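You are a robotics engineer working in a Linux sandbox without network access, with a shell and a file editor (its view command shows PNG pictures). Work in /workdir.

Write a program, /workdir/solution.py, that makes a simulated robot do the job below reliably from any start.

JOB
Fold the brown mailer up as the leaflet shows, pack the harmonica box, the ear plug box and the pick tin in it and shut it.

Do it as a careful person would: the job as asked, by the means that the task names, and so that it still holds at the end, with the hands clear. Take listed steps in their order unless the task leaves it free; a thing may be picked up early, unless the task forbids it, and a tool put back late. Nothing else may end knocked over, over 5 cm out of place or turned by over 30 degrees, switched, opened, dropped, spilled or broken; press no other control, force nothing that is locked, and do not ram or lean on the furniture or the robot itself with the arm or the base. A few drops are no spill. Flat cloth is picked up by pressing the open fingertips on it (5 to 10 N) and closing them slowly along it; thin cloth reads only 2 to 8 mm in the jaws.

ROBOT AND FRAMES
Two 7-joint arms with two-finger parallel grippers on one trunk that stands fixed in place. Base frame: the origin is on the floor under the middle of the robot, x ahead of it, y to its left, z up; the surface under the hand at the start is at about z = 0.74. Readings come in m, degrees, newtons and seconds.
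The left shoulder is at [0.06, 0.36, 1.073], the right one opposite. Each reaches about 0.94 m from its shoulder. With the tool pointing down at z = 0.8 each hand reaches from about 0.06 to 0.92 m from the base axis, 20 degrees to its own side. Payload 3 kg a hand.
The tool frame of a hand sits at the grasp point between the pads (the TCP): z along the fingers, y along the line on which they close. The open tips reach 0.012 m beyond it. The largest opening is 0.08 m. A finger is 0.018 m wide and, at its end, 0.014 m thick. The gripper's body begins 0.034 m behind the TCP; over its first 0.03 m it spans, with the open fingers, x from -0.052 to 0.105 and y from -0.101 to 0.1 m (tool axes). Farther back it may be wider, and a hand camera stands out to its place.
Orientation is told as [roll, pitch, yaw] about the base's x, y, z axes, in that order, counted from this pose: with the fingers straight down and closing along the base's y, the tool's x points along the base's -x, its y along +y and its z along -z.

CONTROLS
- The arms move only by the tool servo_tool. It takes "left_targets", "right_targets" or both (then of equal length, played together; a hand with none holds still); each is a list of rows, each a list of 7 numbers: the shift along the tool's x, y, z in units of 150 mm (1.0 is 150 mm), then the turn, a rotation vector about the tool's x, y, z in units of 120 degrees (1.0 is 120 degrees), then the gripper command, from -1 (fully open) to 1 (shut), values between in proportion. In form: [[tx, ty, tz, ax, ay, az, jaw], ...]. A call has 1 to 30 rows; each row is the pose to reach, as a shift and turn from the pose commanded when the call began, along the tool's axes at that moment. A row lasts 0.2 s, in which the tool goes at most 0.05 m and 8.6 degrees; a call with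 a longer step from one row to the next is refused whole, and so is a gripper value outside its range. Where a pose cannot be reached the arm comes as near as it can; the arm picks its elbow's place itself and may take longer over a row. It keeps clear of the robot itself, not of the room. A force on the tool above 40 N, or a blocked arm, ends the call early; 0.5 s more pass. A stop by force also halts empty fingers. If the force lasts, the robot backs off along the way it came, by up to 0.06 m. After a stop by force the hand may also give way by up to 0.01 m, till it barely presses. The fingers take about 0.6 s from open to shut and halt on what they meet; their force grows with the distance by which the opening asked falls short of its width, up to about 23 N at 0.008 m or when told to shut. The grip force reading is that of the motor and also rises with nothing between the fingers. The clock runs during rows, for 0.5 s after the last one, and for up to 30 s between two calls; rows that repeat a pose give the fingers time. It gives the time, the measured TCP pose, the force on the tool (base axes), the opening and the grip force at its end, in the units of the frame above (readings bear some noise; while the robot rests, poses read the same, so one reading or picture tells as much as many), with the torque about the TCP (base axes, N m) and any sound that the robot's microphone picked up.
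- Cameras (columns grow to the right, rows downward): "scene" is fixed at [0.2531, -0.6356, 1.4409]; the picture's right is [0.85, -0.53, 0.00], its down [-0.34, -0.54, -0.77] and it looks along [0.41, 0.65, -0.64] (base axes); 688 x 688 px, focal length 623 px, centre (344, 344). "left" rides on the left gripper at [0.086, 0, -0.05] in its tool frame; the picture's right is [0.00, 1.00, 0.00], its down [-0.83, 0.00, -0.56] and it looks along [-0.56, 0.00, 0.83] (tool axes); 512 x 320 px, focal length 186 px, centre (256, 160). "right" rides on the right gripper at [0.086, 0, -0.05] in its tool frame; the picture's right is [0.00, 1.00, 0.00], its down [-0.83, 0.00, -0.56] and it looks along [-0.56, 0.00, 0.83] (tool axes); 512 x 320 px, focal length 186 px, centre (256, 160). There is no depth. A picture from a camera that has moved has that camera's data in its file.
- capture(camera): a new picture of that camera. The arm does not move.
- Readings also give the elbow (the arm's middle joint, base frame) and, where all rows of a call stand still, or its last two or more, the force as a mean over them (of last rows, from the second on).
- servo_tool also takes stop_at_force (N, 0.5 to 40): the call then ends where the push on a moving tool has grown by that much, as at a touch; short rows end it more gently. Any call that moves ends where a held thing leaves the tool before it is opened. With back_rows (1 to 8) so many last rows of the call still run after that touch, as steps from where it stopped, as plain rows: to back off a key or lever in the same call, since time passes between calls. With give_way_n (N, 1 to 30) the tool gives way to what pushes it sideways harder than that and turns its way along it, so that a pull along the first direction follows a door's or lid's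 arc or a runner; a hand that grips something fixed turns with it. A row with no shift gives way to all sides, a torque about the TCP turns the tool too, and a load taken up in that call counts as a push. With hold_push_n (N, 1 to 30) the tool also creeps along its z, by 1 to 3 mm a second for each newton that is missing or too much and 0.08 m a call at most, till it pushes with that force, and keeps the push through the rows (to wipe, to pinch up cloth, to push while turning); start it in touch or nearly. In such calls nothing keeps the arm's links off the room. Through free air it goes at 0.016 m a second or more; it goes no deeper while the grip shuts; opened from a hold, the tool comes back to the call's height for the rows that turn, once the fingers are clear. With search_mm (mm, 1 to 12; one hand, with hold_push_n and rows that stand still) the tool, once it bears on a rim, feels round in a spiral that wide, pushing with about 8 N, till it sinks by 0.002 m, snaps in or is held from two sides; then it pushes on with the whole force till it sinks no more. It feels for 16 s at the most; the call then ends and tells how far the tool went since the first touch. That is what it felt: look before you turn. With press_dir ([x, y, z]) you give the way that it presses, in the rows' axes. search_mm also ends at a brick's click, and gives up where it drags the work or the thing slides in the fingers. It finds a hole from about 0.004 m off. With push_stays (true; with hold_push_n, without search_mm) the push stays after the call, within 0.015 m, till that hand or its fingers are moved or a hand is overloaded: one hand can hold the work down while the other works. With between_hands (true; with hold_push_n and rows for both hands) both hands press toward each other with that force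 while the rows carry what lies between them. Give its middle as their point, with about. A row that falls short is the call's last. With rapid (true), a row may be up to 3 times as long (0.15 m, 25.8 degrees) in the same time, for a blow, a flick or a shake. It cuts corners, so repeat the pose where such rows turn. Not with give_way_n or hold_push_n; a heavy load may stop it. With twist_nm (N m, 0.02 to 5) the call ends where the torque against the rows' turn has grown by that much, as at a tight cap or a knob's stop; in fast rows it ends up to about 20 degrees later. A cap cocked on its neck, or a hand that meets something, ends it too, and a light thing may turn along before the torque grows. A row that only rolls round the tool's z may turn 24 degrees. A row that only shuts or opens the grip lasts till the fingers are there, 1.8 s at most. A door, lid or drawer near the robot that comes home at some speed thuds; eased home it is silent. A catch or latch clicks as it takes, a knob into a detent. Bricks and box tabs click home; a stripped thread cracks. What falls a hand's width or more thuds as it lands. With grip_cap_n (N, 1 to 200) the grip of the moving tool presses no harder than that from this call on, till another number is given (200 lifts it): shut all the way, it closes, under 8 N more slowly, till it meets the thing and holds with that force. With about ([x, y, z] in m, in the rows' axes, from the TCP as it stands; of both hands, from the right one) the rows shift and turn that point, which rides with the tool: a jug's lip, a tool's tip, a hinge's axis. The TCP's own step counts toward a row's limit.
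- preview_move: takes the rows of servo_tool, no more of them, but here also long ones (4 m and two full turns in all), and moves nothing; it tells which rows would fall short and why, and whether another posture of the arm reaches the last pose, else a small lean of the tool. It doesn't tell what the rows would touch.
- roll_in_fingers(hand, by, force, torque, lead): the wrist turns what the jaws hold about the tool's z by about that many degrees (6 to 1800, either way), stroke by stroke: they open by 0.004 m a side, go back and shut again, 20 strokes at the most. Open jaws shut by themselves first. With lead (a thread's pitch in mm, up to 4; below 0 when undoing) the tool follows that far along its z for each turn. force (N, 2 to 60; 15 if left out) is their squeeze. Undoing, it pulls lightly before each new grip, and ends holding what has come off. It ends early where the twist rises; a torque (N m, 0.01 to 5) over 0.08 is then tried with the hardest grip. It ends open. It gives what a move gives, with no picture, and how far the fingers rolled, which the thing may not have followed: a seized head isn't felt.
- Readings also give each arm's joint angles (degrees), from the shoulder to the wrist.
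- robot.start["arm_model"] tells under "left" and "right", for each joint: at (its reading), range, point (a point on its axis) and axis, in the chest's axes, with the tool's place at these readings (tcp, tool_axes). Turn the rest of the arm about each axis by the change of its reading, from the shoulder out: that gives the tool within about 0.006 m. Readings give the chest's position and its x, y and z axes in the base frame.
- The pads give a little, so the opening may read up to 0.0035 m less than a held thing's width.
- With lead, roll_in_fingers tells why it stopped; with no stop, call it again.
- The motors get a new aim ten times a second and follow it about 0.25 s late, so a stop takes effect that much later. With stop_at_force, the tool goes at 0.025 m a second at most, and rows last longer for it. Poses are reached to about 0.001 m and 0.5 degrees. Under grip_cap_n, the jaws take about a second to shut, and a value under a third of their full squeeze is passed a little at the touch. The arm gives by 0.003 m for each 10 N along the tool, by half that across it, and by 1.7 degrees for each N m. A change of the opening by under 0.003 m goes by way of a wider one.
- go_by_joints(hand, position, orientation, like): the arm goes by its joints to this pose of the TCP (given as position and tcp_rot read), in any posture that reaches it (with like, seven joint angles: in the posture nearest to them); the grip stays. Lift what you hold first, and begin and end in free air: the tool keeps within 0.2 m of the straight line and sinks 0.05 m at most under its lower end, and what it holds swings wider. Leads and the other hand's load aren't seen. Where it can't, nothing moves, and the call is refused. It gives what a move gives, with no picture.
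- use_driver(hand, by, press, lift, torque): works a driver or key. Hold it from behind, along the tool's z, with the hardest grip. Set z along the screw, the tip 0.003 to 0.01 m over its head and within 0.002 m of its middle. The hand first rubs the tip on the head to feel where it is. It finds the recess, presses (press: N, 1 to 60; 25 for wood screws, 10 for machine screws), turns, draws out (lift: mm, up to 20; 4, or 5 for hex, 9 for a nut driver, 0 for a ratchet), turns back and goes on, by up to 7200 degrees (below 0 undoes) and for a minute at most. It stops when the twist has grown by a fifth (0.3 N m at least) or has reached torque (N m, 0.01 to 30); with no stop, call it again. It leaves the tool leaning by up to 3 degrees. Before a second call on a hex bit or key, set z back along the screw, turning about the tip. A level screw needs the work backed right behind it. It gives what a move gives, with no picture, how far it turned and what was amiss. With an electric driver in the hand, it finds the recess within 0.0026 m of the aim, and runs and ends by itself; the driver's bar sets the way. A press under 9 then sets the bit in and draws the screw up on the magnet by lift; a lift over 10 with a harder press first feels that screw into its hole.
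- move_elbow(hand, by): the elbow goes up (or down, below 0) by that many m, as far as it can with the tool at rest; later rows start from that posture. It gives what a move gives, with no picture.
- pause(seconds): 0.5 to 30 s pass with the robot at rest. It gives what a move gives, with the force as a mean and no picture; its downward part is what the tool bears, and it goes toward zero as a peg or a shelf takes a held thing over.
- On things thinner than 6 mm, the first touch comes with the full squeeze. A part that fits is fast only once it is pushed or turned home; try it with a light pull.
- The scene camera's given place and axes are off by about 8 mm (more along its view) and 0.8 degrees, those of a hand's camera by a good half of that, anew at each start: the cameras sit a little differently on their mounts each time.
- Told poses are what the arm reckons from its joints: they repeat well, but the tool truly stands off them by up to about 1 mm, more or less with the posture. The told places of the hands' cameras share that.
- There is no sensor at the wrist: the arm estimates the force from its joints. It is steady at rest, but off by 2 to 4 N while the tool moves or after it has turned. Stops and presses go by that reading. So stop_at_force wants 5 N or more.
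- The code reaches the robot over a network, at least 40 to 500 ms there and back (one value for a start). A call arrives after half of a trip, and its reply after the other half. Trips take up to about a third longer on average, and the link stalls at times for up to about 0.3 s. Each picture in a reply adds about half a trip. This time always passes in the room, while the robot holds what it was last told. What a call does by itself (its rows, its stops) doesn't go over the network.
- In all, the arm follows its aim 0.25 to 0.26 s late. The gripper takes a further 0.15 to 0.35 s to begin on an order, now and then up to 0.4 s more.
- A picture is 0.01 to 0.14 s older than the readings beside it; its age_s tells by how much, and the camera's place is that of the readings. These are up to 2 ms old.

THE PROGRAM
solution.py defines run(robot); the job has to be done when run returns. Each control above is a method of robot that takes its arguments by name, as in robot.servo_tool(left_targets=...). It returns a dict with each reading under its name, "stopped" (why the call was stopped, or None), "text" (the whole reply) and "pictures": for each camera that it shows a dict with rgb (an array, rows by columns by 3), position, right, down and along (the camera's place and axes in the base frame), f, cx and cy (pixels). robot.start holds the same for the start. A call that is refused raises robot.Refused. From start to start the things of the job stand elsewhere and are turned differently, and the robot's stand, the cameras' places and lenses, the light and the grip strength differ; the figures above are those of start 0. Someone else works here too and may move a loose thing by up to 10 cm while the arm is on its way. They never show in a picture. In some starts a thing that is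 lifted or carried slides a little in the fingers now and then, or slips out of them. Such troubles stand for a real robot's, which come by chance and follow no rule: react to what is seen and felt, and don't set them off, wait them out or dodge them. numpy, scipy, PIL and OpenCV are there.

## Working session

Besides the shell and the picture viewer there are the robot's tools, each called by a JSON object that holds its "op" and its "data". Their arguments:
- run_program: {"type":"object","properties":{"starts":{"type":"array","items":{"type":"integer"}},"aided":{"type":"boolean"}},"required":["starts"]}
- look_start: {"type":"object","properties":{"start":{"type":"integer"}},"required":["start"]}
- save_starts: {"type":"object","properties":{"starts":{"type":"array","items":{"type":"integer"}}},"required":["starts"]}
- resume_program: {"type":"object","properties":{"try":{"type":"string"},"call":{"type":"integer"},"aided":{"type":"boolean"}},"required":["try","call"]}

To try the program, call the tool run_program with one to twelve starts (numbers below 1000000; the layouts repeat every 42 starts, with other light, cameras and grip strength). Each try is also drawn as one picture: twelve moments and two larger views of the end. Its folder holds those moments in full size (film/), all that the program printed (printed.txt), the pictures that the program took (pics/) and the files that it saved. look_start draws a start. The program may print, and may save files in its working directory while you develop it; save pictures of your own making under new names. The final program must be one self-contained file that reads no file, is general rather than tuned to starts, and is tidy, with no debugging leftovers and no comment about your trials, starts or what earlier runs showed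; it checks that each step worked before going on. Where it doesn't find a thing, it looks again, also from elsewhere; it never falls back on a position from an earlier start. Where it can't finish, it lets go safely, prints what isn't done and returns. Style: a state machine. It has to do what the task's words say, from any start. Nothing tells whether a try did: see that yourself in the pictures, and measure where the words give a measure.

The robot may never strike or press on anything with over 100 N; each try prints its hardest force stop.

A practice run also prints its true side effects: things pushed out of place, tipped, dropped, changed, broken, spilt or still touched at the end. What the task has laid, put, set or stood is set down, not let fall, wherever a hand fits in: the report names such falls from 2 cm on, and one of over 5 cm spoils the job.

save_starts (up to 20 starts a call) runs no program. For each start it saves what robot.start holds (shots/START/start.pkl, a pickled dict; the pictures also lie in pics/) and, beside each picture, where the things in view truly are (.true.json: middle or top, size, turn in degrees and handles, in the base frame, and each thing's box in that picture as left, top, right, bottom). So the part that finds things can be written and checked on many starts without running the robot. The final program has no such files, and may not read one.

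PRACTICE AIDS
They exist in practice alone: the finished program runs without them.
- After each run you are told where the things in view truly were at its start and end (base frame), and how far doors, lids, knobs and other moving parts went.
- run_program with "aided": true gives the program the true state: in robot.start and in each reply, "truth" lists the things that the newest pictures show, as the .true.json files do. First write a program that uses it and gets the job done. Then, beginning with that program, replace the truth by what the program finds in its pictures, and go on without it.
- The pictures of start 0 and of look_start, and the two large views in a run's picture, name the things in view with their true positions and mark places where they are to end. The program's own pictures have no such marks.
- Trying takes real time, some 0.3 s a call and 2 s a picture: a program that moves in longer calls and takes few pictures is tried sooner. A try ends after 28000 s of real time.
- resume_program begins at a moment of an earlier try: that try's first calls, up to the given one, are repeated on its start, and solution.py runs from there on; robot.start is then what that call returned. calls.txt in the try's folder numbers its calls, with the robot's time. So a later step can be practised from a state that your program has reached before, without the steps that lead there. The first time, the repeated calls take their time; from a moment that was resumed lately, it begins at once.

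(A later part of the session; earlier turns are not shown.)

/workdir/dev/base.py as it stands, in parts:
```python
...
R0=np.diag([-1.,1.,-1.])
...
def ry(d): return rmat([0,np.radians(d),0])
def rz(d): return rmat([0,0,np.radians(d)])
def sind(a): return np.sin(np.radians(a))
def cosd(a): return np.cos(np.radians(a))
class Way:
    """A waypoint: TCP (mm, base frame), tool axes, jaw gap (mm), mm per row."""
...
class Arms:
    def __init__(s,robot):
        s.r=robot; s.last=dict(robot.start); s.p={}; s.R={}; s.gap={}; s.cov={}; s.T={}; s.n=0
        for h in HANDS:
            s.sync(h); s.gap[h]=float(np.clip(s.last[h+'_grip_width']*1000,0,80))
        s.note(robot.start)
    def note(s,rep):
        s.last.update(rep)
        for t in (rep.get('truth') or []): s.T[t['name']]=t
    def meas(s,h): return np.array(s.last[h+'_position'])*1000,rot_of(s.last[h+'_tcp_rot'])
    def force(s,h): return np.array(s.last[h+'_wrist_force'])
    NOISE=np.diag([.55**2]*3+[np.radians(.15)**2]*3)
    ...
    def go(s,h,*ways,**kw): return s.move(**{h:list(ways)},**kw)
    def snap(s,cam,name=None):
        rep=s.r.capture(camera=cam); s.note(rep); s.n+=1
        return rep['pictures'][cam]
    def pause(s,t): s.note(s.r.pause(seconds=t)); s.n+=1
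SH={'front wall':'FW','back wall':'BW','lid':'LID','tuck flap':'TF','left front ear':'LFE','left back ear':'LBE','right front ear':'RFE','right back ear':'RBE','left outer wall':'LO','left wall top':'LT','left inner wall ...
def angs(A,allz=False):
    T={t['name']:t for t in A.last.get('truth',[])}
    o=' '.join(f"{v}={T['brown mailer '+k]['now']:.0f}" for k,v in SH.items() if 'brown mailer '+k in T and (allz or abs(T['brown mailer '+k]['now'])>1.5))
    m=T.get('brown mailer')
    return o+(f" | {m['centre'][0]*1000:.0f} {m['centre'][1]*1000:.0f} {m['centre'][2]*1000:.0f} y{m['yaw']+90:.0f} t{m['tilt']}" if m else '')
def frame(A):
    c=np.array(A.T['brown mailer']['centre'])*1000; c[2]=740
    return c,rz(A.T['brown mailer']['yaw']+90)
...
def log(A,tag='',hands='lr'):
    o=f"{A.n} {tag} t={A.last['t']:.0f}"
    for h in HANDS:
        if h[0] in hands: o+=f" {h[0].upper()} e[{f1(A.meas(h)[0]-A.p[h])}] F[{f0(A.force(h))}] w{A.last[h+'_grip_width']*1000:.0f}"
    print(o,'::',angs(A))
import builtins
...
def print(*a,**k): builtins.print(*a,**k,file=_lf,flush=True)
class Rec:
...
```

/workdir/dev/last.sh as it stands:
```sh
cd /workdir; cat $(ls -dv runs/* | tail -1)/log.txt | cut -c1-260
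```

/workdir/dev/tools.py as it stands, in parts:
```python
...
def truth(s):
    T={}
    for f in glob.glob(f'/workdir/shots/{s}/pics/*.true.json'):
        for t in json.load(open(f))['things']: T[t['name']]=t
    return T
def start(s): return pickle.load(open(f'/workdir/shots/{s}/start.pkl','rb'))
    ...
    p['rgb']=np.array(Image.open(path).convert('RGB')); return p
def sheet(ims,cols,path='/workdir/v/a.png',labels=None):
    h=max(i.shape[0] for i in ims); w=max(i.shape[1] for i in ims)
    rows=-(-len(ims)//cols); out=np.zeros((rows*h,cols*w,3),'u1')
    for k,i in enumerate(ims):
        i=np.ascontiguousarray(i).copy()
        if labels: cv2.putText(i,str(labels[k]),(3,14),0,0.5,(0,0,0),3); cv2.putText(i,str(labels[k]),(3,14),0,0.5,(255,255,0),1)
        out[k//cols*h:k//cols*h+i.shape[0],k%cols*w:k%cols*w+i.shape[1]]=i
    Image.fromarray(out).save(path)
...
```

{"op": "run_program", "data": {"starts": [30], "aided": true}}

```text
start 30: the program ran to its end; ended at 132 s after 31 calls; force stops 2, the hardest at 40 N; side effects: none; picture: runs/010_start30/film.png
truly, at the start (base frame, m): brown mailer middle [0.476, 0.12, 0.741], turned -16.0 degrees; harmonica box middle [0.409, -0.076, 0.751], turned 178.0 degrees; brown mailer inside top [0.477, 0.124, 0.743], turned -16.0 degrees; ear plug box middle [0.368, -0.175, 0.749], turned 64.0 degrees; pick tin middle [0.564, -0.108, 0.748], turned -69.0 degrees; brown mailer lid middle [0.523, 0.283, 0.741], turned to -0.0 degrees (shut 90.0, open 0.0); brown mailer right lid wing middle [0.622, 0.253, 0.741], turned to 0.0 degrees (shut 90.0, open 0.0); brown mailer back wall middle [0.5, 0.202, 0.741], turned to -0.0 degrees (shut 90.0, open 0.0); folded blue baby shirt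 middle [0.495, -0.345, 0.77], turned -89.0 degrees; brown mailer tuck flap middle [0.545, 0.36, 0.741], turned to -0.0 degrees (shut 90.0, open 0.0); brown mailer right back ear middle [0.602, 0.171, 0.741], turned to 0.0 degrees (shut 90.0, open 0.0); folded grey baby shirt middle [0.503, -0.342, 0.75], turned -91.0 degrees; brown mailer left lid wing middle [0.423, 0.31, 0.741], turned to 0.0 degrees (shut 90.0, open 0.0); brown mailer left back ear middle [0.397, 0.23, 0.741], turned to 0.0 degrees (shut 90.0, open 0.0); brown mailer right outer wall middle [0.596, 0.086, 0.741], turned to -0.0 degrees (shut 90.0, open 0.0); mailer leaflet middle [0.746, -0.263, 0.873], turned -89.0 degrees
truly, at the end (base frame, m): brown mailer middle [0.488, 0.161, 0.742], turned -14.0 degrees; harmonica box middle [0.409, -0.076, 0.751], turned 178.0 degrees; brown mailer inside top [0.489, 0.165, 0.743], turned -14.0 degrees; ear plug box middle [0.368, -0.175, 0.749], turned 64.0 degrees; pick tin middle [0.564, -0.108, 0.748], turned -69.0 degrees; brown mailer front wall middle [0.471, 0.097, 0.773], turned to 61.4 degrees (shut 90.0, open 0.0); brown mailer back wall middle [0.509, 0.244, 0.741], turned to 0.0 degrees (shut 90.0, open 0.0); brown mailer right front ear middle [0.575, 0.071, 0.772], turned to -0.0 degrees (shut 90.0, open 0.0); brown mailer left front ear middle [0.368, 0.124, 0.772], turned to -0.0 degrees (shut 90.0, open 0.0); brown mailer right outer wall middle [0.609, 0.13, 0.742], turned to 0.0 degrees (shut 90.0, open 0.0); brown mailer left outer wall middle [0.367, 0.192, 0.742], turned to 0.0 degrees (shut 90.0, open 0.0); brown mailer right back ear middle [0.612, 0.216, 0.742], turned to 0.0 degrees (shut 90.0, open 0.0); brown mailer left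 back ear middle [0.405, 0.269, 0.742], turned to 0.1 degrees (shut 90.0, open 0.0); brown mailer right wall top middle [0.648, 0.12, 0.742], turned to 0.0 degrees (shut 90.0, open 0.0); brown mailer left wall top middle [0.328, 0.202, 0.742], turned to -0.0 degrees (shut 90.0, open 0.0); brown mailer lid middle [0.53, 0.325, 0.742], turned to 0.0 degrees (shut 90.0, open 0.0)
truly, parts that move: brown mailer lid turns from 90 (shut) to 0 (open) degrees: -0 at the start, -0 to -0 on the way, 0 at the end; brown mailer right lid wing turns from 90 (shut) to 0 (open) degrees: 0 at the start, 0 to 0 on the way, 0 at the end; brown mailer back wall turns from 90 (shut) to 0 (open) degrees: -0 at the start, -0 to 1.6 on the way, 0 at the end; brown mailer tuck flap turns from 90 (shut) to 0 (open) degrees: -0 at the start, -0 to -0 on the way, -0 at the end; brown mailer right back ear turns from 90 (shut) to 0 (open) degrees: 0 at the start, 0 to 0 on the way, 0 at the end; brown mailer left lid wing turns from 90 (shut) to 0 (open) degrees: 0 at the start, 0 to 0 on the way, 0 at the end; brown mailer left back ear turns from 90 (shut) to 0 (open) degrees: 0 at the start, 0 to 0.1 on the way, 0.1 at the end; brown mailer right outer wall turns from 90 (shut) to 0 (open) degrees: -0 at the start, -0 to 0.1 on the way, 0 at the end
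```

```bash
/workdir/dev/last.sh
```

```text
FW=-0 BW=-0 LID=-0 LFE=-0 LBE=0 RFE=-0 RBE=0 LO=-0 RO=-0 RT=0 RI=0 | 476 120 741 y74 t0
4 pressed t=9 L e[-0.1 0.3 7.0] F[-8 5 25] w70 R e[-0.6 -0.3 0.2] F[0 1 2] w0 ::  | 476 120 741 y74 t0
7  t=16 L e[0.1 0.3 7.0] F[-6 4 24] w70 R e[-1.2 -1.7 0.5] F[-2 -3 3] w0 ::  | 476 120 741 y74 t0
8 a=10 t=18 L e[0.2 0.3 7.0] F[-6 4 24] w70 R e[-1.2 -1.8 -1.1] F[2 -4 -2] w0 :: FW=9 | 476 120 741 y74 t0
9 a=20 t=19 L e[0.3 0.4 7.3] F[-8 4 25] w70 R e[-1.3 -2.6 -1.9] F[0 -8 -2] w0 :: FW=15 | 477 120 742 y74 t1
10 a=28 t=20 L e[0.4 0.5 7.0] F[-7 4 23] w70 R e[-0.8 -2.1 -0.7] F[-2 -6 -1] w0 :: FW=27 | 477 120 742 y74 t0
11 rel t=23 L e[0.4 0.5 7.3] F[-7 4 23] w70 R e[-0.2 0.1 -0.3] F[0 1 1] w0 :: FW=7 | 477 120 741 y74 t0
13 a=20 t=26 L e[0.5 0.5 7.3] F[-7 4 23] w70 R e[-1.3 -1.6 -0.7] F[-1 -3 -1] w0 :: FW=19 | 477 120 741 y74 t0
14 a=30 t=27 L e[0.6 0.6 7.3] F[-7 4 21] w70 R e[-1.1 -1.9 -1.0] F[-1 -6 -2] w0 :: FW=28 | 477 120 742 y74 t0
15 a=40 t=29 L e[0.7 0.7 7.3] F[-7 5 22] w70 R e[-0.9 -1.7 0.2] F[-1 -6 0] w0 :: FW=39 | 477 120 741 y74 t0
16 a=50 t=30 L e[0.7 0.7 7.3] F[-7 5 22] w70 R e[-1.0 -1.8 0.6] F[-1 -6 1] w0 :: FW=50 | 477 120 741 y74 t0
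17 rel t=32 L e[0.8 0.7 7.3] F[-7 5 23] w70 R e[-0.5 -0.5 0.4] F[0 -0 1] w0 :: FW=21 | 477 120 741 y74 t0
18 to 70 t=36 L e[0.9 0.8 7.7] F[-6 4 22] w70 R e[-0.8 -0.5 -0.3] F[0 -2 -2] w0 :: FW=70 BW=2 | 477 120 743 y74 t2
19 rel t=40 L e[1.1 0.7 7.1] F[-6 4 22] w70 R e[-0.0 0.0 0.7] F[-1 -0 2] w0 :: FW=33 | 477 120 741 y74 t0
20 to 90 t=44 L e[1.2 0.7 7.2] F[-5 4 23] w70 R e[-0.9 -0.9 -0.0] F[-2 -0 -3] w0 :: FW=91 | 477 120 742 y74 t0
21 rel t=47 L e[1.3 0.7 7.1] F[-5 4 23] w70 R e[-0.6 -0.4 0.8] F[-1 1 -0] w0 :: FW=45 | 478 120 741 y74 t0
22 to 110 t=51 L e[1.3 0.7 7.1] F[-5 4 23] w70 R e[-0.4 -0.8 0.0] F[1 -3 1] w0 :: FW=111 | 478 120 741 y74 t0
23 rel t=55 L e[1.4 0.7 7.1] F[-5 4 23] w70 R e[-1.1 -0.3 0.5] F[-0 -0 2] w0 :: FW=56 | 478 120 741 y74 t0
NOTE 24 ['stopped in row 15 (right hand): the force on the tool passed its limit at 40 N (the readings are from after the stop); the commanded pose is now the measured one']
24 to 125 t=58 L e[1.6 1.3 7.6] F[-3 3 2] w70 R e[0.0 0.0 0.0] F[0 -1 0] w0 :: FW=111 | 478 122 742 y74 t0
25 rel t=62 L e[1.6 1.3 7.6] F[-3 4 3] w70 R e[-0.4 0.7 -1.1] F[-1 1 -0] w0 :: FW=61 | 480 126 741 y75 t0
NOTE 26 ['stopped in row 12 (right hand): the force on the tool passed its limit at 40 N (the readings are from after the stop); the commanded pose is now the measured one']
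26 to 140 t=65 L e[1.5 1.3 7.8] F[-3 4 0] w70 R e[0.0 0.0 0.0] F[0 0 1] w0 :: FW=90 | 484 145 742 y76 t0
27 rel t=70 L e[1.6 1.3 7.8] F[-1 1 -1] w70 R e[-0.6 -0.5 0.0] F[1 1 0] w0 :: FW=61 | 488 161 742 y76 t0
     20s FW=61 | 488 161 742 y76 t0
     20s FW=61 | 488 161 742 y76 t0
     20s FW=61 | 488 161 742 y76 t0
```

```bash
cd /workdir; cat > dev/e3.py <<'E'
def run(robot):
    A=Arms(Rec(robot))
    c,M=frame(A)
    W=lambda x,y,z: c+M@np.array([x,y,z])
    ang=lambda n: A.T['brown mailer '+n]['now']
    RL=M@ry(22)@rz(-180)@R0
    A.go('left',Way(W(30,0,30),RL,v=5),Way(W(100,0,24)),free=True)
    A.go('left',Way(W(100,0,11),v=1.5)); log(A,'pressed')
    y=0
    RT=M@ry(-20)@R0
    A.go('right',Way(W(-130,y,45)),Way(W(-130,y,45),RT),free=True)
    def Q(a,r=50): return Way(W(-49-r*cosd(a),y,2.5+r*sind(a))-RT@np.array([-9,0,12]),RT,v=8)
    A.go('right',*[Q(b) for b in np.linspace(45,110,8)]); log(A,'110','r')
    for a in (120,130,140,150,160,165):
        r=A.go('right',Q(a-5),Q(a)); log(A,f'to {a}','r')
        if r['stopped'] or np.linalg.norm(A.force('right'))>20: break
    A.snap('scene')
    A.go('right',*[Q(b) for b in np.linspace(a,50,12)]); log(A,'rel','r')
    A.pause(20); print('     20s',angs(A))
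    A.snap('scene')
E
cat dev/base.py dev/e3.py > solution.py
```

```text
(no output)
```

{"op": "resume_program", "data": {"try": "010_start30", "call": 23, "aided": true}}

```text
start 30: the program ran to its end; ended at 98 s after 13 calls; force stops 0; side effects: mailer back is still touched; picture: runs/011_start30/film.png
truly, at the start (base frame, m): brown mailer middle [0.476, 0.12, 0.741], turned -16.0 degrees; harmonica box middle [0.409, -0.076, 0.751], turned 178.0 degrees; brown mailer inside top [0.477, 0.124, 0.743], turned -16.0 degrees; ear plug box middle [0.368, -0.175, 0.749], turned 64.0 degrees; pick tin middle [0.564, -0.108, 0.748], turned -69.0 degrees; brown mailer lid middle [0.523, 0.283, 0.741], turned to -0.0 degrees (shut 90.0, open 0.0); brown mailer right lid wing middle [0.622, 0.253, 0.741], turned to 0.0 degrees (shut 90.0, open 0.0); brown mailer back wall middle [0.5, 0.202, 0.741], turned to -0.0 degrees (shut 90.0, open 0.0); folded blue baby shirt middle [0.495, -0.345, 0.77], turned -89.0 degrees; brown mailer tuck flap middle [0.545, 0.36, 0.741], turned to -0.0 degrees (shut 90.0, open 0.0); brown mailer right back ear middle [0.602, 0.171, 0.741], turned to 0.0 degrees (shut 90.0, open 0.0); folded grey baby shirt middle [0.503, -0.342, 0.75], turned -91.0 degrees; brown mailer left lid wing middle [0.423, 0.31, 0.741], turned to 0.0 degrees (shut 90.0, open 0.0); brown mailer left back ear middle [0.397, 0.23, 0.741], turned to 0.0 degrees (shut 90.0, open 0.0); brown mailer right outer wall middle [0.596, 0.086, 0.741], turned to -0.0 degrees (shut 90.0, open 0.0); mailer leaflet middle [0.746, -0.263, 0.873], turned -89.0 degrees
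truly, at the end (base frame, m): brown mailer middle [0.481, 0.132, 0.742], turned -16.0 degrees; harmonica box middle [0.409, -0.076, 0.751], turned 178.0 degrees; brown mailer inside top [0.482, 0.136, 0.743], turned -16.0 degrees; ear plug box middle [0.368, -0.175, 0.749], turned 64.0 degrees; pick tin middle [0.564, -0.108, 0.748], turned -69.0 degrees; brown mailer back wall middle [0.505, 0.214, 0.741], turned to 0.4 degrees (shut 90.0, open 0.0); brown mailer front wall middle [0.465, 0.078, 0.778], turned to 77.3 degrees (shut 90.0, open 0.0); brown mailer lid middle [0.529, 0.295, 0.741], turned to 0.1 degrees (shut 90.0, open 0.0); brown mailer right back ear middle [0.607, 0.182, 0.742], turned to 0.2 degrees (shut 90.0, open 0.0); brown mailer right front ear middle [0.567, 0.047, 0.776], turned to -1.5 degrees (shut 90.0, open 0.0); brown mailer left front ear middle [0.363, 0.108, 0.776], turned to -1.5 degrees (shut 90.0, open 0.0); brown mailer right lid wing middle [0.628, 0.264, 0.742], turned to 0.2 degrees (shut 90.0, open 0.0); brown mailer left lid wing middle [0.429, 0.323, 0.742], turned to 0.2 degrees (shut 90.0, open 0.0); brown mailer right outer wall middle [0.601, 0.097, 0.742], turned to 0.0 degrees (shut 90.0, open 0.0); brown mailer left outer wall middle [0.361, 0.168, 0.742], turned to 0.1 degrees (shut 90.0, open 0.0); brown mailer tuck flap middle [0.552, 0.372, 0.742], turned to 0.1 degrees (shut 90.0, open 0.0)
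truly, parts that move: brown mailer lid turns from 90 (shut) to 0 (open) degrees: -0 at the start, -0 to 0.1 on the way, 0.1 at the end; brown mailer right lid wing turns from 90 (shut) to 0 (open) degrees: 0 at the start, 0 to 0.2 on the way, 0.2 at the end; brown mailer back wall turns from 90 (shut) to 0 (open) degrees: -0 at the start, -0 to 3.9 on the way, 0.4 at the end; brown mailer tuck flap turns from 90 (shut) to 0 (open) degrees: -0 at the start, -0 to 0.1 on the way, 0.1 at the end; brown mailer right back ear turns from 90 (shut) to 0 (open) degrees: 0 at the start, 0 to 0.2 on the way, 0.2 at the end; brown mailer left lid wing turns from 90 (shut) to 0 (open) degrees: 0 at the start, 0 to 0.2 on the way, 0.2 at the end; brown mailer left back ear turns from 90 (shut) to 0 (open) degrees: 0 at the start, 0 to 0.2 on the way, 0.2 at the end; brown mailer right outer wall turns from 90 (shut) to 0 (open) degrees: -0 at the start, -0 to 0.6 on the way, 0 at the end
```

```bash
/workdir/dev/last.sh
```

```text
2 pressed t=58 L e[-0.5 -0.4 6.4] F[-13 0 30] w70 R e[-0.1 0.1 0.3] F[1 0 1] w0 :: FW=55 | 480 131 742 y73 t0
4 110 t=66 R e[-0.2 -0.4 0.2] F[1 -1 0] w0 :: FW=95 BW=4 | 480 132 745 y73 t4
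5 to 120 t=67 R e[0.1 -1.0 0.2] F[2 -3 -0] w0 :: FW=107 BW=3 | 480 132 744 y73 t3
6 to 130 t=68 R e[0.2 -1.0 -0.1] F[2 -3 1] w0 :: FW=119 | 480 132 743 y73 t1
7 to 140 t=69 R e[0.4 -0.3 0.6] F[2 -4 1] w0 :: FW=130 | 480 132 742 y73 t1
8 to 150 t=70 R e[0.1 -1.5 2.9] F[-0 -6 6] w0 :: FW=138 LFE=-3 RFE=-3 | 480 132 741 y73 t0
9 to 160 t=71 R e[0.3 -2.7 8.3] F[-4 -13 17] w0 :: FW=142 LFE=-9 RFE=-9 | 481 132 741 y74 t0
11 rel t=77 R e[-0.6 0.4 0.2] F[1 1 -2] w0 :: FW=77 | 481 132 742 y74 t0
     20s FW=77 | 481 132 742 y74 t0
```

```bash
cd /workdir
cat > dev/sim.py <<'E'
"""My own rough stand-in for the robot, for planning motions."""
import numpy as np, mujoco, cv2, sys, pickle
from scipy.spatial.transform import Rotation as Rot
from scipy.spatial import ConvexHull
sys.path.insert(0,'/workdir/dev')
import tools
R0=np.diag([-1.,1.,-1.])
def rmat(v): return Rot.from_rotvec(v).as_matrix()
def rvec(R): return Rot.from_matrix(R).as_rotvec()
def rect(x0,x1,y0,y1): return [(x0,y0),(x1,y0),(x1,y1),(x0,y1)]
# name: parent, pivot, axis, crease length, outline
PAN={'base':(None,(0,0),None,0,rect(-49,49,-88.2,88.2)),
 'FW':('base',(-49,0),(0,1,0),170,rect(-123,-49,-86,86)),
 'BW':('base',(49,0),(0,-1,0),170,rect(49,122.1,-86,86)),
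 'LID':('BW',(122.1,0),(0,-1,0),154,rect(122.1,216.6,-78,78)),
 'TF':('LID',(216.6,0),(0,-1,0),144,[(216.6,-72),(257,-72),(275,-65),(282,-47),(282,47),(275,65),(257,72),(216.6,72)])}
for n,s in(('L',1),('R',-1)):
    m=lambda P,sx=1:[(sx*x,s*y) for x,y in P]
    ear=[(52.5,84.8),(119.5,84.8),(119,104),(104,129),(56,129),(52.5,125)]
    PAN[n+'FE']=('FW',(-86,s*84.8),(s,0,0),67,m(ear,-1))
    PAN[n+'BE']=('BW',(86,s*84.8),(s,0,0),67,m(ear))
    PAN[n+'O']=('base',(0,s*88.2),(s,0,0),100,m(rect(-50.5,50.5,88.2,161.3)))
    PAN[n+'T']=(n+'O',(0,s*161.3),(s,0,0),92,m(rect(-46,46,161.3,168.1)))
    PAN[n+'I']=(n+'T',(0,s*168.1),(s,0,0),92,m([(-46,168.1),(46,168.1),(43,239.3),(-43,239.3)]))
    PAN[n+'W']=('LID',(168,s*77.2),(s,0,0),84,m([(126,77.2),(209,77.2),(186,140.5),(165,140.5),(146,121),(133,100)]))
LONG={'FW':'front wall','BW':'back wall','LID':'lid','TF':'tuck flap'}
for n,w in(('L','left'),('R','right')):
    LONG.update({n+'FE':w+' front ear',n+'BE':w+' back ear',n+'O':w+' outer wall',n+'T':w+' wall top',n+'I':w+' inner wall',n+'W':w+' lid wing'})
def slab(P,t=1.5): return np.array([(x,y,z) for x,y in P for z in(-t,t)],float)
def stack(L): return np.array([(sx*x,y,z) for z,x,y0,y1 in L for sx in(-1,1) for y in(y0,y1)],float)
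def cyl(r,z0,z1,n=12): return np.array([(r*np.cos(a),r*np.sin(a),z) for a in np.arange(n)*2*np.pi/n for z in(z0,z1)])
def box(c,h,R=np.eye(3)): return np.array([(a,b,d) for a in(-1,1) for b in(-1,1) for d in(-1,1)])*h@R.T+c
Rs=rmat([0,np.radians(55),0])
HAND={'body':stack([(-34,17,-92,92),(-40,21,-101,100),(-85,26,-103,100),(-104,31,-96,70)]),'l7':cyl(44,-108,-290),
 'pilot':stack([(-108,22,-88,0),(-140,22,-88,0)]),
 'cam':box([86,0,-50],[14,14,14],Rs),'stalk':box([52,0,-74],[5,5,35],Rs)}
FING={'tip':stack([(12,8.7,0,13.5),(-6,8.8,0,14.5)]),'root':stack([(-6,8.8,8,14.5),(-27,10.5,17,26),(-36,10.5,17,26)])}
ITEMS={'harmonica box':(106,32,22,.08,(40,70,170)),'ear plug box':(68,48,18,.03,(40,150,70)),'pick tin':(61,37,17,.03,(200,40,40))}
class Refused(Exception): pass
def fk(mod,q):
    R=np.eye(3); t=np.zeros(3); P=[];Ax=[]
    for p,a,d in zip(mod['point'],mod['axis'],np.radians(np.array(q)-mod['at'])):
        p=np.array(p);a=np.array(a); P.append(R@p+t); Ax.append(R@a)
        r=rmat(a*d); t=t+R@(p-r@p); R=R@r
    o=np.array([0,0,1.073])
    return R@mod['tcp']+t+o,R@np.array(mod['tool_axes']).T,np.array(P)+o,np.array(Ax)
def ik(mod,q,p,R):
    rg=np.array(mod['range']); q=np.array(q,float); mid=rg.mean(1); hw=(rg[:,1]-rg[:,0])/2
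    for it in range(40):
        t,Rc,P,Ax=fk(mod,q); e=np.r_[p-t,0.3*rvec(R@Rc.T)]
        if it>1 and np.abs(e).max()<3e-4: break
        J=np.vstack([np.cross(Ax,t-P).T,0.3*Ax.T]); Ji=J.T@np.linalg.inv(J@J.T+1e-4*np.eye(6))
        u=(q-mid)/hw; g=-(0.02*u*[0,0,1,0,.5,0,0]+0.08*u**7) if it<3 else 0*u
        q=np.clip(q+np.clip(np.degrees(Ji@e+(np.eye(7)-Ji@J)@g),-12,12),rg[:,0],rg[:,1])
    return q,np.linalg.norm(e)
class Sim:
    Refused=Refused
    def __init__(s,start=1,pose=None,mu_f=1.0,mu_c=0.4,mu_t=0.4,kk=1.0,angles=None,lock=(),items=True):
        T=tools.truth(start); st=tools.start(start); s.mod=st['arm_model']; s.kk=kk
        s.meshes={}; s.col={}
        def geom(name,V,col,cls,mass=None):
            s.meshes[name]=V/1000; s.col[name]=col
            return f'<geom name="{name}" type="mesh" mesh="{name}" class="{cls}"'+(f' mass="{mass}"' if mass else '')+'/>'
        def body(n):
            par,pv,ax,L,P=PAN[n]; V=slab(P)-[*pv,0]
            g=geom(n,V,(190,145,95),'card',max(ConvexHull(P).volume*0.5e-6,5e-4))+''.join(body(k) for k in PAN if PAN[k][0]==n)
            if par is None: return g
            d=(np.array(pv)-PAN[par][1])/1000
            return f'<body name="{n}" pos="{d[0]} {d[1]} 0"><joint name="{n}" axis="{ax[0]} {ax[1]} {ax[2]}" range="-60 136" damping="{L*3e-5}" armature="2e-5" frictionloss="{L*3e-5}"/>{g}</body>'
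        if pose is None: pose=(*T['brown mailer']['centre'][:2],T['brown mailer']['yaw']+90)
        sh=np.array(T.get('folded blue baby shirt',{'centre':[.545,-.295,.77]})['centre']); s.off=off=sh-[.545,-.295,.77]
        x=f'<body name="base" pos="{pose[0]} {pose[1]} 0.7415" euler="0 0 {pose[2]}"><freejoint name="base"/>{body("base")}</body>'
        s.boxes={}
        def sbox(n,c,h,col,cls='table',e=''):
            s.boxes[n]=np.array(h); s.col[n]=col
            return f'<geom name="{n}" type="box" pos="{c[0]} {c[1]} {c[2]}" size="{h[0]} {h[1]} {h[2]}" class="{cls}" {e}/>'
        x+='<geom name="table" type="plane" pos="0 0 0.74" size="2 2 .1" class="table"/>'
        x+=sbox('tabletop',off+[.655,-.3,.72],[.3,.73,.0195],(225,195,130),e='contype="0" conaffinity="0"')
        x+=sbox('shirts',off+[.55,-.295,.76],[.093,.083,.02],(70,120,170))+sbox('leaflet',off+[.775,-.225,.873],[.004,.21,.15],(230,230,230),e='euler="0 28 0"')
        x+=sbox('roomwall',off+[1.0,0,1.2],[.02,1,.46],None)
        for n,(a,b,c,m,col) in ITEMS.items():
            if items and n in T:
                t=T[n]; x+=f'<body name="{n}" pos="{t["centre"][0]} {t["centre"][1]} {0.74+c/2000}" euler="0 0 {t["yaw"]}"><freejoint name="{n}"/>'+sbox(n,[0,0,0],np.array([a,b,c])/2000,col,'card',f'mass="{m}"')+'</body>'
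        eq=''
        for h in('left','right'):
            H=h[0]; p=st[h+'_position']
            x+=f'<body name="{h}" pos="{p[0]} {p[1]} {p[2]}" quat="0 0 1 0" gravcomp="1"><freejoint name="{h}"/><inertial pos="0 0 0" mass="3" diaginertia=".03 .03 .03"/>'
            for k,V in HAND.items(): x+=geom(H+'.'+k,V,(50,50,50) if k in('cam','stalk') else (225,225,240) if h=='left' else (240,225,225),'hand')
            for sg,f in((1,'p'),(-1,'m')):
                x+=f'<body name="{H}{f}" gravcomp="1"><joint name="{H}{f}" type="slide" axis="0 {sg} 0" range="0 0.0402" damping="60" armature="0.3"/>'+''.join(geom(f'{H}.{k}{f}',V*[1,sg,1],(60,60,60) if k=='tip' else (170,170,170),'finger',.01) for k,V in FING.items())+'</body>'
            x+='</body>'; eq+=f'<joint joint1="{H}p" joint2="{H}m" solref="0.004 1"/>'
            x+=f'<body name="{H}w" mocap="true" pos="0 {2 if H=="l" else -2} 2">'+geom(H+'.wrist',cyl(50,-55,55),(200,200,200),'arm'+H)+'</body>'
            x+=f'<body name="{H}f" mocap="true" pos="1 {2 if H=="l" else -2} 2">'+geom(H+'.fore',cyl(55,0,390),(200,200,200),'arm'+H)+'</body>'
        ex=''.join(f'<exclude body1="{a}" body2="{b}"/>' for h in('left','right') for a,b in((h[0]+'p',h[0]+'m'),(h,h[0]+'w'),(h,h[0]+'f')))
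        xml=f'''<mujoco><option timestep="0.002" integrator="implicitfast" cone="elliptic" impratio="5" noslip_iterations="0"/>
<default><geom solref="0.005 1" solimp="0.97 0.995 0.001"/><default class="card"><geom friction="{mu_c}"/></default><default class="table"><geom friction="{mu_t}" priority="1"/></default>
<default class="hand"><geom friction="0.6" priority="2"/></default><default class="arml"><geom friction="0.6"/></default><default class="armr"><geom friction="0.6"/></default><default class="finger"><geom friction="{mu_f}" priority="2"/></default></default>
<asset>{''.join(f'<mesh name="{n}" vertex="{" ".join("%.5f"%v for v in V.ravel())}"/>' for n,V in s.meshes.items())}</asset>
<worldbody>{x}</worldbody><contact>{ex}</contact><equality>{eq}{''.join(f'<connect name="{n}lock" body1="{n}I" body2="base" anchor="0 {sg*.073} 0" active="false" solref="0.02 1"/>' for n,sg in(("L",1),("R",-1)))}</equality></mujoco>'''
        s.m=m=mujoco.MjModel.from_xml_string(xml); s.d=d=mujoco.MjData(m)
        for n,sg in(('L',1),('R',-1)): m.eq_data[m.eq(n+'lock').id,3:6]=[0,sg*.0814,0]
        s.names=[n for n in PAN if n!='base']; s.jid=[m.joint(n).id for n in s.names]; s.qa=m.jnt_qposadr[s.jid]; s.L=np.array([PAN[n][3] for n in s.names]); s.mx=np.zeros(16)
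        for n,v in (angles or {}).items():
            i=s.names.index(n); v=v if isinstance(v,tuple) else (v,v/.6+14); d.qpos[s.qa[i]]=np.radians(v[0]); s.mx[i]=v[1]
        for n in lock: d.eq_active[m.eq(n+'lock').id]=1
        s.cmd={h:[np.array(st[h+'_position']),R0.copy(),0.08] for h in('left','right')}; s.q={h:np.array(s.mod[h]['at']) for h in s.cmd}; s.cap={h:23 for h in s.cmd}
        s.F={h:np.zeros(3) for h in s.cmd}; s.con={}; s.sound=[]; s.frames=[]
        s.hid={h:(m.body(h).id,m.jnt_dofadr[m.joint(h).id],m.jnt_qposadr[m.joint(h[0]+'p').id],m.jnt_dofadr[m.joint(h[0]+'p').id]) for h in s.cmd}
        for h,(b,v,_,_) in s.hid.items(): m.dof_damping[v:v+3]=250; m.dof_damping[v+3:v+6]=2
        s.gn=[m.geom(i).name for i in range(m.ngeom)]
        mujoco.mj_forward(m,d); s.play({},0.3); s.con={}; s.start=s.reply(); s.start['arm_model']=s.mod
    def play(s,tg,dur):
        m,d=s.m,s.d; n=max(1,int(round(dur/0.004))); a={h:[c[0].copy(),c[1].copy(),c[2]] for h,c in s.cmd.items()}
        qs={}; dq=np.zeros(3); f6=np.zeros(6)
        for h in s.cmd:
            t=tg.get(h,a[h]); q0=np.roll(Rot.from_matrix(a[h][1]).as_quat(),1); q1=np.roll(Rot.from_matrix(t[1]).as_quat(),1)
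            qs[h]=(a[h][0],t[0]-a[h][0],q0,q1*np.sign(q0@q1)-q0,t[2]); s.cmd[h]=list(t)
            if h in tg or d.time==0:
                s.q[h],e=ik(s.mod[h],s.q[h],t[0],t[1])
                if e>2e-3: s.con[(h,'UNREACH')]=max(s.con.get((h,'UNREACH'),0),e*1000)
                _,_,P,Ax=fk(s.mod[h],s.q[h])
                for k,z in(('w',Ax[5]),('f',P[3]-P[5])):
                    i=m.body(h[0]+k).mocapid[0]; d.mocap_pos[i]=P[5]; mujoco.mju_quatZ2Vec(d.mocap_quat[i],z/np.linalg.norm(z))
        for i in range(n):
            u=(i+1)/n
            for h,(p0,dp,q0,dqq,g) in qs.items():
                b,v,fq,fv=s.hid[h]; R=d.xmat[b].reshape(3,3); e=p0+dp*u-d.xpos[b]; z=R[:,2]
                F=6600*e-3300*z*(z@e); s.F[h]=-F+250*d.qvel[v:v+3]; q=q0+dqq*u; mujoco.mju_normalize4(q); mujoco.mju_subQuat(dq,q,d.xquat[b])
                d.qfrc_applied[v:v+3]=F; d.qfrc_applied[v+3:v+6]=34*dq
                d.qfrc_applied[fv:fv+2]=min(23,max(-s.cap[h],2900*((g if g>1e-4 else -.008)-d.qpos[fq]-d.qpos[fq+1])))
                m.dof_damping[fv:fv+2]=max(60,abs(d.qfrc_applied[fv])/0.067)
            if i%5==0:
                th=np.degrees(d.qpos[s.qa]); s.mx=np.maximum(s.mx,th)
                m.qpos_spring[s.qa]=np.radians(0.6*np.maximum(0,s.mx-14)); m.jnt_stiffness[s.jid]=s.kk*s.L/170*np.interp(s.mx,[15,60],[.3,.17])
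                for k,sg in(('L',1),('R',-1)):
                    e=m.eq(k+'lock').id
                    if not d.eq_active[e]:
                        B=d.body(k+'I'); Z=d.body('base'); tip=(B.xpos+B.xmat.reshape(3,3)[:,1]*sg*.073-Z.xpos)@Z.xmat.reshape(3,3)
                        if abs(tip[1]*sg-.0814)<.0012 and tip[2]<.0015: d.eq_active[e]=1; s.sound.append('click')
                tot={}
                for j in range(d.ncon):
                    g1,g2=d.contact.geom[j]; k=tuple(sorted((s.gn[g1],s.gn[g2])))
                    if 'table' in k and '.' not in k[0]: continue
                    mujoco.mj_contactForce(m,d,j,f6); tot[k]=tot.get(k,0)+f6[0]
                for k,f in tot.items(): s.con[k]=max(s.con.get(k,0),f)
            mujoco.mj_step(m,d,2)
    def reply(s,stopped=None):
        d=s.d; r={'stopped':stopped,'text':'t: 0'+('\n'+stopped if stopped else '')+''.join('\nsound: '+x for x in s.sound),'t':d.time,'pictures':{}}
        if s.sound: r['sound']='a click'
        s.sound=[]
        for h,(b,v,fq,fv) in s.hid.items():
            r[h+'_position']=d.xpos[b].round(4).tolist(); r[h+'_tcp_rot']=Rot.from_matrix(d.xmat[b].reshape(3,3)@R0).as_euler('xyz',degrees=True).round(2).tolist()
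            r[h+'_wrist_force']=s.F[h].round(1).tolist(); r[h+'_grip_width']=d.qpos[fq]+d.qpos[fq+1]; r[h+'_joint angles']=s.q[h].round(1).tolist(); r[h+'_grasp_force']=max(0,-d.qfrc_applied[fv])
        R=d.body('base').xmat.reshape(3,3)
        T=[{'name':'brown mailer','centre':d.body('base').xpos.tolist(),'yaw':np.degrees(np.arctan2(R[1,0],R[0,0]))-90,'tilt':int(round(np.degrees(np.arccos(min(1,R[2,2])))))}]
        T+=[{'name':'brown mailer '+LONG[n],'now':float(np.degrees(d.qpos[a]))} for n,a in zip(s.names,s.qa)]
        for n in ITEMS:
            if n in s.boxes:
                R=d.body(n).xmat.reshape(3,3); T.append({'name':n,'centre':d.body(n).xpos.tolist(),'yaw':np.degrees(np.arctan2(R[1,0],R[0,0])),'tilt':int(round(np.degrees(np.arccos(min(1,R[2,2])))))})
        r['truth']=T; r['contacts']=' '.join(f'{a}~{b}:{f:.0f}' for (a,b),f in s.con.items() if f>(.3 if '.' in a+b else 2)); s.con={}
        return r
    def servo_tool(s,left_targets=None,right_targets=None,stop_at_force=None,grip_cap_n=None):
        P={h:np.array(x) for h,x in(('left',left_targets),('right',right_targets)) if x}; a={h:list(s.cmd[h]) for h in P}; F0=dict(s.F); stop=None
        if grip_cap_n:
            for h in P: s.cap[h]=min(23,grip_cap_n)
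        for i in range(len(next(iter(P.values())))):
            tg={h:[a[h][0]+a[h][1]@x[i,:3]*.15,a[h][1]@rmat(np.radians(x[i,3:6]*120)),(1-x[i,6])*.04] for h,x in P.items()}
            mv=max(np.linalg.norm(tg[h][0]-s.cmd[h][0])+np.linalg.norm(rvec(tg[h][1].T@s.cmd[h][1])) for h in P); dg=max(abs(tg[h][2]-s.cmd[h][2]) for h in P)
            s.play(tg,max(0.2,dg/.08*.7) if mv<1e-6 else 0.2)
            for h in s.cmd:
                if np.linalg.norm(s.F[h])>40 or (stop_at_force and h in P and np.linalg.norm(s.F[h]-F0[h])>stop_at_force): stop=f'stopped in row {i+1} ({h} hand): force; commanded pose'
            if stop:
                for h in P: b=s.hid[h][0]; s.cmd[h][:2]=s.d.xpos[b].copy(),s.d.xmat[b].reshape(3,3).copy()
                break
        s.play({},0.3); return s.reply(stop)
    def pause(s,seconds): s.play({},min(seconds,1)); return s.reply()
    def capture(s,camera): r=s.reply(); r['pictures']={camera:None}; return r
    def polys(s,skip=('fore',)):
        if not hasattr(s,'faces'):
            s.faces={n:(V,faces(V)) for n,V in {**s.meshes,**{n:box([0,0,0],h) for n,h in s.boxes.items()}}.items()}
        out=[]
        for n,(V,F) in s.faces.items():
            if s.col[n] is None or n[2:] in skip: continue
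            o=s.d.geom(n) if n in s.boxes else s.d.body(int(s.m.geom(n).bodyid[0])); Wd=V@o.xmat.reshape(3,3).T+o.xpos
            out+=[(Wd[f],s.col[n]) for f in F]
        return out
    def shot(s,label,views=((180,15),(90,10),(215,45)),span=.42,size=330,at=(0,0,.1)):
        B=s.d.body('base'); R=B.xmat.reshape(3,3); a=np.degrees(np.arctan2(R[1,0],R[0,0])); P=s.polys()
        for k,(az,el) in enumerate(views): s.frames.append((render(P,B.xpos+R@at,az+a,el,span,size),label if k==0 else ''))
    def save(s,cols=6,path='/workdir/v/a.png'): tools.sheet([f for f,_ in s.frames],cols,path,[l for _,l in s.frames])
def faces(V):
    H=ConvexHull(V); out=[]; seen=[]
    for e in H.equations:
        if any(np.abs(e-q).max()<1e-5 for q in seen): continue
        seen.append(e); i=np.where(np.abs(V@e[:3]+e[3])<1e-7)[0]; c=V[i]-V[i].mean(0); u=c[0]; w=np.cross(e[:3],u)
        out.append(i[np.argsort(np.arctan2(c@w,c@u))])
    return out
def render(polys,at,az,el,span,size):
    az,el=np.radians([az,el]); e=np.array([np.cos(az)*np.cos(el),np.sin(az)*np.cos(el),np.sin(el)]); r=np.array([-np.sin(az),np.cos(az),0]); C=np.array([r,np.cross(r,e),-e])
    im=np.full((size,size,3),255,'u1'); zb=np.full((size,size),1e9); Y,X=np.mgrid[:size,:size]
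    for P,col in polys:
        Q=(P-at)@C.T*size/span+[size/2,size/2,0]; n=np.cross(Q-Q.mean(0),np.roll(Q,-1,0)-Q.mean(0)).sum(0); n/=np.linalg.norm(n)+1e-12
        if n[2]>-1e-3: continue
        mk=np.zeros((size,size),'u1'); q=np.round(Q[:,:2]).astype('i4'); cv2.fillConvexPoly(mk,q,1); cv2.polylines(mk,[q],True,2); y,x=np.nonzero(mk)
        z=np.clip(Q[0,2]-(n[0]*(x-Q[0,0])+n[1]*(y-Q[0,1]))/n[2],Q[:,2].min(),Q[:,2].max()); ok=z<zb[y,x]; y,x=y[ok],x[ok]; zb[y,x]=z[ok]
        im[y,x]=np.outer(np.where(mk[y,x]==2,.45,1),np.array(col)*(.7+.3*abs(n@[.3,.5,.81])))
    return im
def load(*files):
    g={'__name__':'sol'}; exec(compile(''.join(open('/workdir/dev/'+f).read() for f in files),'sol','exec'),g)
    import builtins; g['print']=builtins.print; return g
E
python3 - <<'E'
s=open('/workdir/dev/base.py').read()
s=s.replace("    print(o,'::',angs(A))","    print(o,'::',angs(A),A.contacts()); A.shot(tag)")
s=s.replace("        s.last.update(rep)\n","""        s.last.update(rep)
        for x in rep.get('contacts','').replace(' box','').replace(' plug','').replace(' tin','').split():
            k,f=x.split(':'); s.con[k]=max(s.con.get(k,0),float(f))
""")
s=s.replace("s.T={}; s.n=0\n","s.T={}; s.n=0; s.con={}; s.shot=lambda tag:None\n")
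s=s.replace("    def meas(s,h)","    def contacts(s): o=' '.join(f'{k}:{f:.0f}' for k,f in s.con.items()); s.con={}; return o\n    def meas(s,h)")
open('/workdir/dev/base.py','w').write(s)
E
mkdir -p tmp; cd tmp; time python3 - <<'E'
import sys; sys.path.insert(0,'/workdir/dev')
from sim import *
g=load('base.py','e2.py'); S=Sim(30); g['run'](S)
E
```

```text
FW=0 BW=-0 LID=0 TF=-0 LFE=0 LBE=0 RFE=-0 RBE=0 LO=0 LT=-0 LI=0 RO=0 RT=-0 RI=0 LW=0 RW=0 | 476 120 741 y74 t0
4 pressed t=8 L e[0.1 0.7 7.2] F[-1 -4 26] w70 R e[0.0 0.0 0.0] F[-0 -0 -0] w-2 ::  | 476 120 741 y74 t0 base~l.tipp:13 base~l.tipm:13
7  t=14 L e[0.4 1.5 7.2] F[0 1 25] w70 R e[-0.3 -1.5 0.1] F[-2 -10 0] w-3 ::  | 476 121 741 y74 t0 base~l.tipp:13 base~l.tipm:13 FW~r.tipp:10
8 a=10 t=15 L e[0.4 1.7 7.2] F[0 2 25] w70 R e[-0.3 -1.2 0.1] F[-2 -7 0] w-2 :: FW=10 | 476 121 741 y74 t0 base~l.tipp:13 base~l.tipm:13 FW~r.tipp:10
9 a=20 t=16 L e[0.4 1.7 7.2] F[0 2 25] w70 R e[-0.3 -1.0 0.3] F[-2 -6 1] w-2 :: FW=19 | 476 121 741 y74 t0 base~l.tipp:13 base~l.tipm:13 FW~r.tipp:11
10 a=28 t=17 L e[0.4 1.7 7.2] F[0 2 25] w70 R e[-0.2 -0.9 0.5] F[-2 -6 2] w-2 :: FW=27 | 476 121 741 y74 t0 base~l.tipp:13 base~l.tipm:13 FW~r.tipp:12
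11 rel t=20 L e[0.3 1.4 7.2] F[0 0 26] w70 R e[-0.0 -0.1 0.0] F[-0 -0 -0] w-2 :: FW=7 | 476 121 741 y74 t0 base~l.tipp:13 base~l.tipm:13 FW~r.tipp:6
13 a=20 t=22 L e[0.4 1.6 7.2] F[0 2 25] w70 R e[-0.2 -0.8 0.3] F[-1 -5 1] w-2 :: FW=21 | 477 122 741 y74 t0 base~l.tipp:13 base~l.tipm:13 FW~r.tipp:8
14 a=30 t=23 L e[0.4 1.6 7.2] F[0 2 25] w70 R e[-0.2 -0.6 0.2] F[-1 -4 1] w-2 :: FW=31 | 477 122 741 y74 t0 base~l.tipp:13 base~l.tipm:13 FW~r.tipp:6
15 a=40 t=24 L e[0.4 1.5 7.2] F[0 1 25] w70 R e[-0.1 -0.3 0.1] F[-1 -2 0] w-2 :: FW=41 | 477 122 741 y74 t0 base~l.tipp:13 base~l.tipm:13 FW~r.tipp:5
16 a=50 t=25 L e[0.4 1.5 7.2] F[0 1 25] w70 R e[-0.1 -0.3 -0.0] F[-0 -2 -0] w-2 :: FW=51 | 477 122 741 y74 t0 base~l.tipp:13 base~l.tipm:13 FW~r.tipp:3
17 rel t=27 L e[0.3 1.4 7.2] F[0 0 26] w70 R e[-0.0 -0.1 0.0] F[-0 -0 -0] w-2 :: FW=21 | 477 122 741 y74 t0 base~l.tipp:13 base~l.tipm:13 FW~r.tipp:4
18 to 70 t=31 L e[0.3 1.4 7.2] F[0 0 26] w70 R e[-0.0 -0.2 -0.3] F[-0 -1 -1] w-2 :: FW=71 | 477 122 741 y74 t0 base~l.tipp:13 base~l.tipm:13 FW~r.tipp:8
19 rel t=34 L e[0.3 1.4 7.2] F[0 0 26] w70 R e[-0.0 0.0 0.0] F[0 0 -0] w-2 :: FW=33 | 477 122 741 y74 t0 base~l.tipp:13 base~l.tipm:13 FW~r.tipp:2
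20 to 90 t=37 L e[0.3 1.4 7.2] F[0 0 26] w70 R e[-0.2 -0.4 0.2] F[-1 -2 0] w-2 :: FW=90 | 477 122 741 y74 t0 base~l.tipp:13 base~l.tipm:13 FW~r.tipp:2
21 rel t=41 L e[0.3 1.3 7.2] F[0 0 26] w70 R e[0.0 -0.1 -0.0] F[0 0 -0] w-2 :: FW=45 | 477 122 741 y74 t0 base~l.tipp:13 base~l.tipm:13 FW~r.tipp:2
22 to 110 t=44 L e[0.4 1.4 7.2] F[0 1 26] w70 R e[-0.2 -0.5 0.6] F[-1 -2 2] w-2 :: FW=109 | 477 122 741 y74 t0 base~l.tipp:13 base~l.tipm:13 FW~r.tipp:3 l.l7~r.body:5
23 rel t=48 L e[0.3 1.3 7.2] F[0 0 26] w70 R e[0.0 -0.0 0.0] F[0 0 -0] w-2 :: FW=57 | 477 122 741 y74 t0 base~l.tipp:13 base~l.tipm:13 FW~r.tipp:2 l.l7~r.body:1
24 to 125 t=51 L e[0.7 2.8 7.3] F[2 8 25] w70 R e[-0.9 -3.2 3.9] F[-4 -15 11] w-2 :: FW=120 | 477 123 741 y74 t0 base~l.tipp:20 base~l.tipm:16 FW~r.tipp:3 l.l7~r.body:16
25 rel t=54 L e[0.4 1.4 7.2] F[0 1 26] w70 R e[-0.1 0.0 -0.0] F[0 0 -0] w-2 :: FW=63 | 477 123 741 y74 t0 base~l.tipp:19 base~l.tipm:16 FW~r.tipp:3 l.l7~r.body:15
26 to 140 t=57 L e[1.0 3.8 7.3] F[4 13 24] w70 R e[-1.4 -5.5 9.3] F[-6 -21 29] w-2 :: FW=129 | 477 123 741 y75 t0 base~l.tipp:30 base~l.tipm:22 FW~r.tipp:3 l.l7~r.body:29
27 rel t=61 L e[0.4 1.6 7.2] F[0 2 25] w70 R e[-0.0 0.0 0.0] F[-0 -0 -0] w-2 :: FW=70 | 477 123 741 y75 t0 base~l.tipp:30 base~l.tipm:21 FW~r.tipp:3 l.l7~r.body:29
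     20s FW=70 | 477 123 741 y75 t0
     20s FW=70 | 477 123 741 y75 t0
     20s FW=70 | 477 123 741 y75 t0
real	0m6.055s
user	0m6.071s
sys	0m0.076s
```

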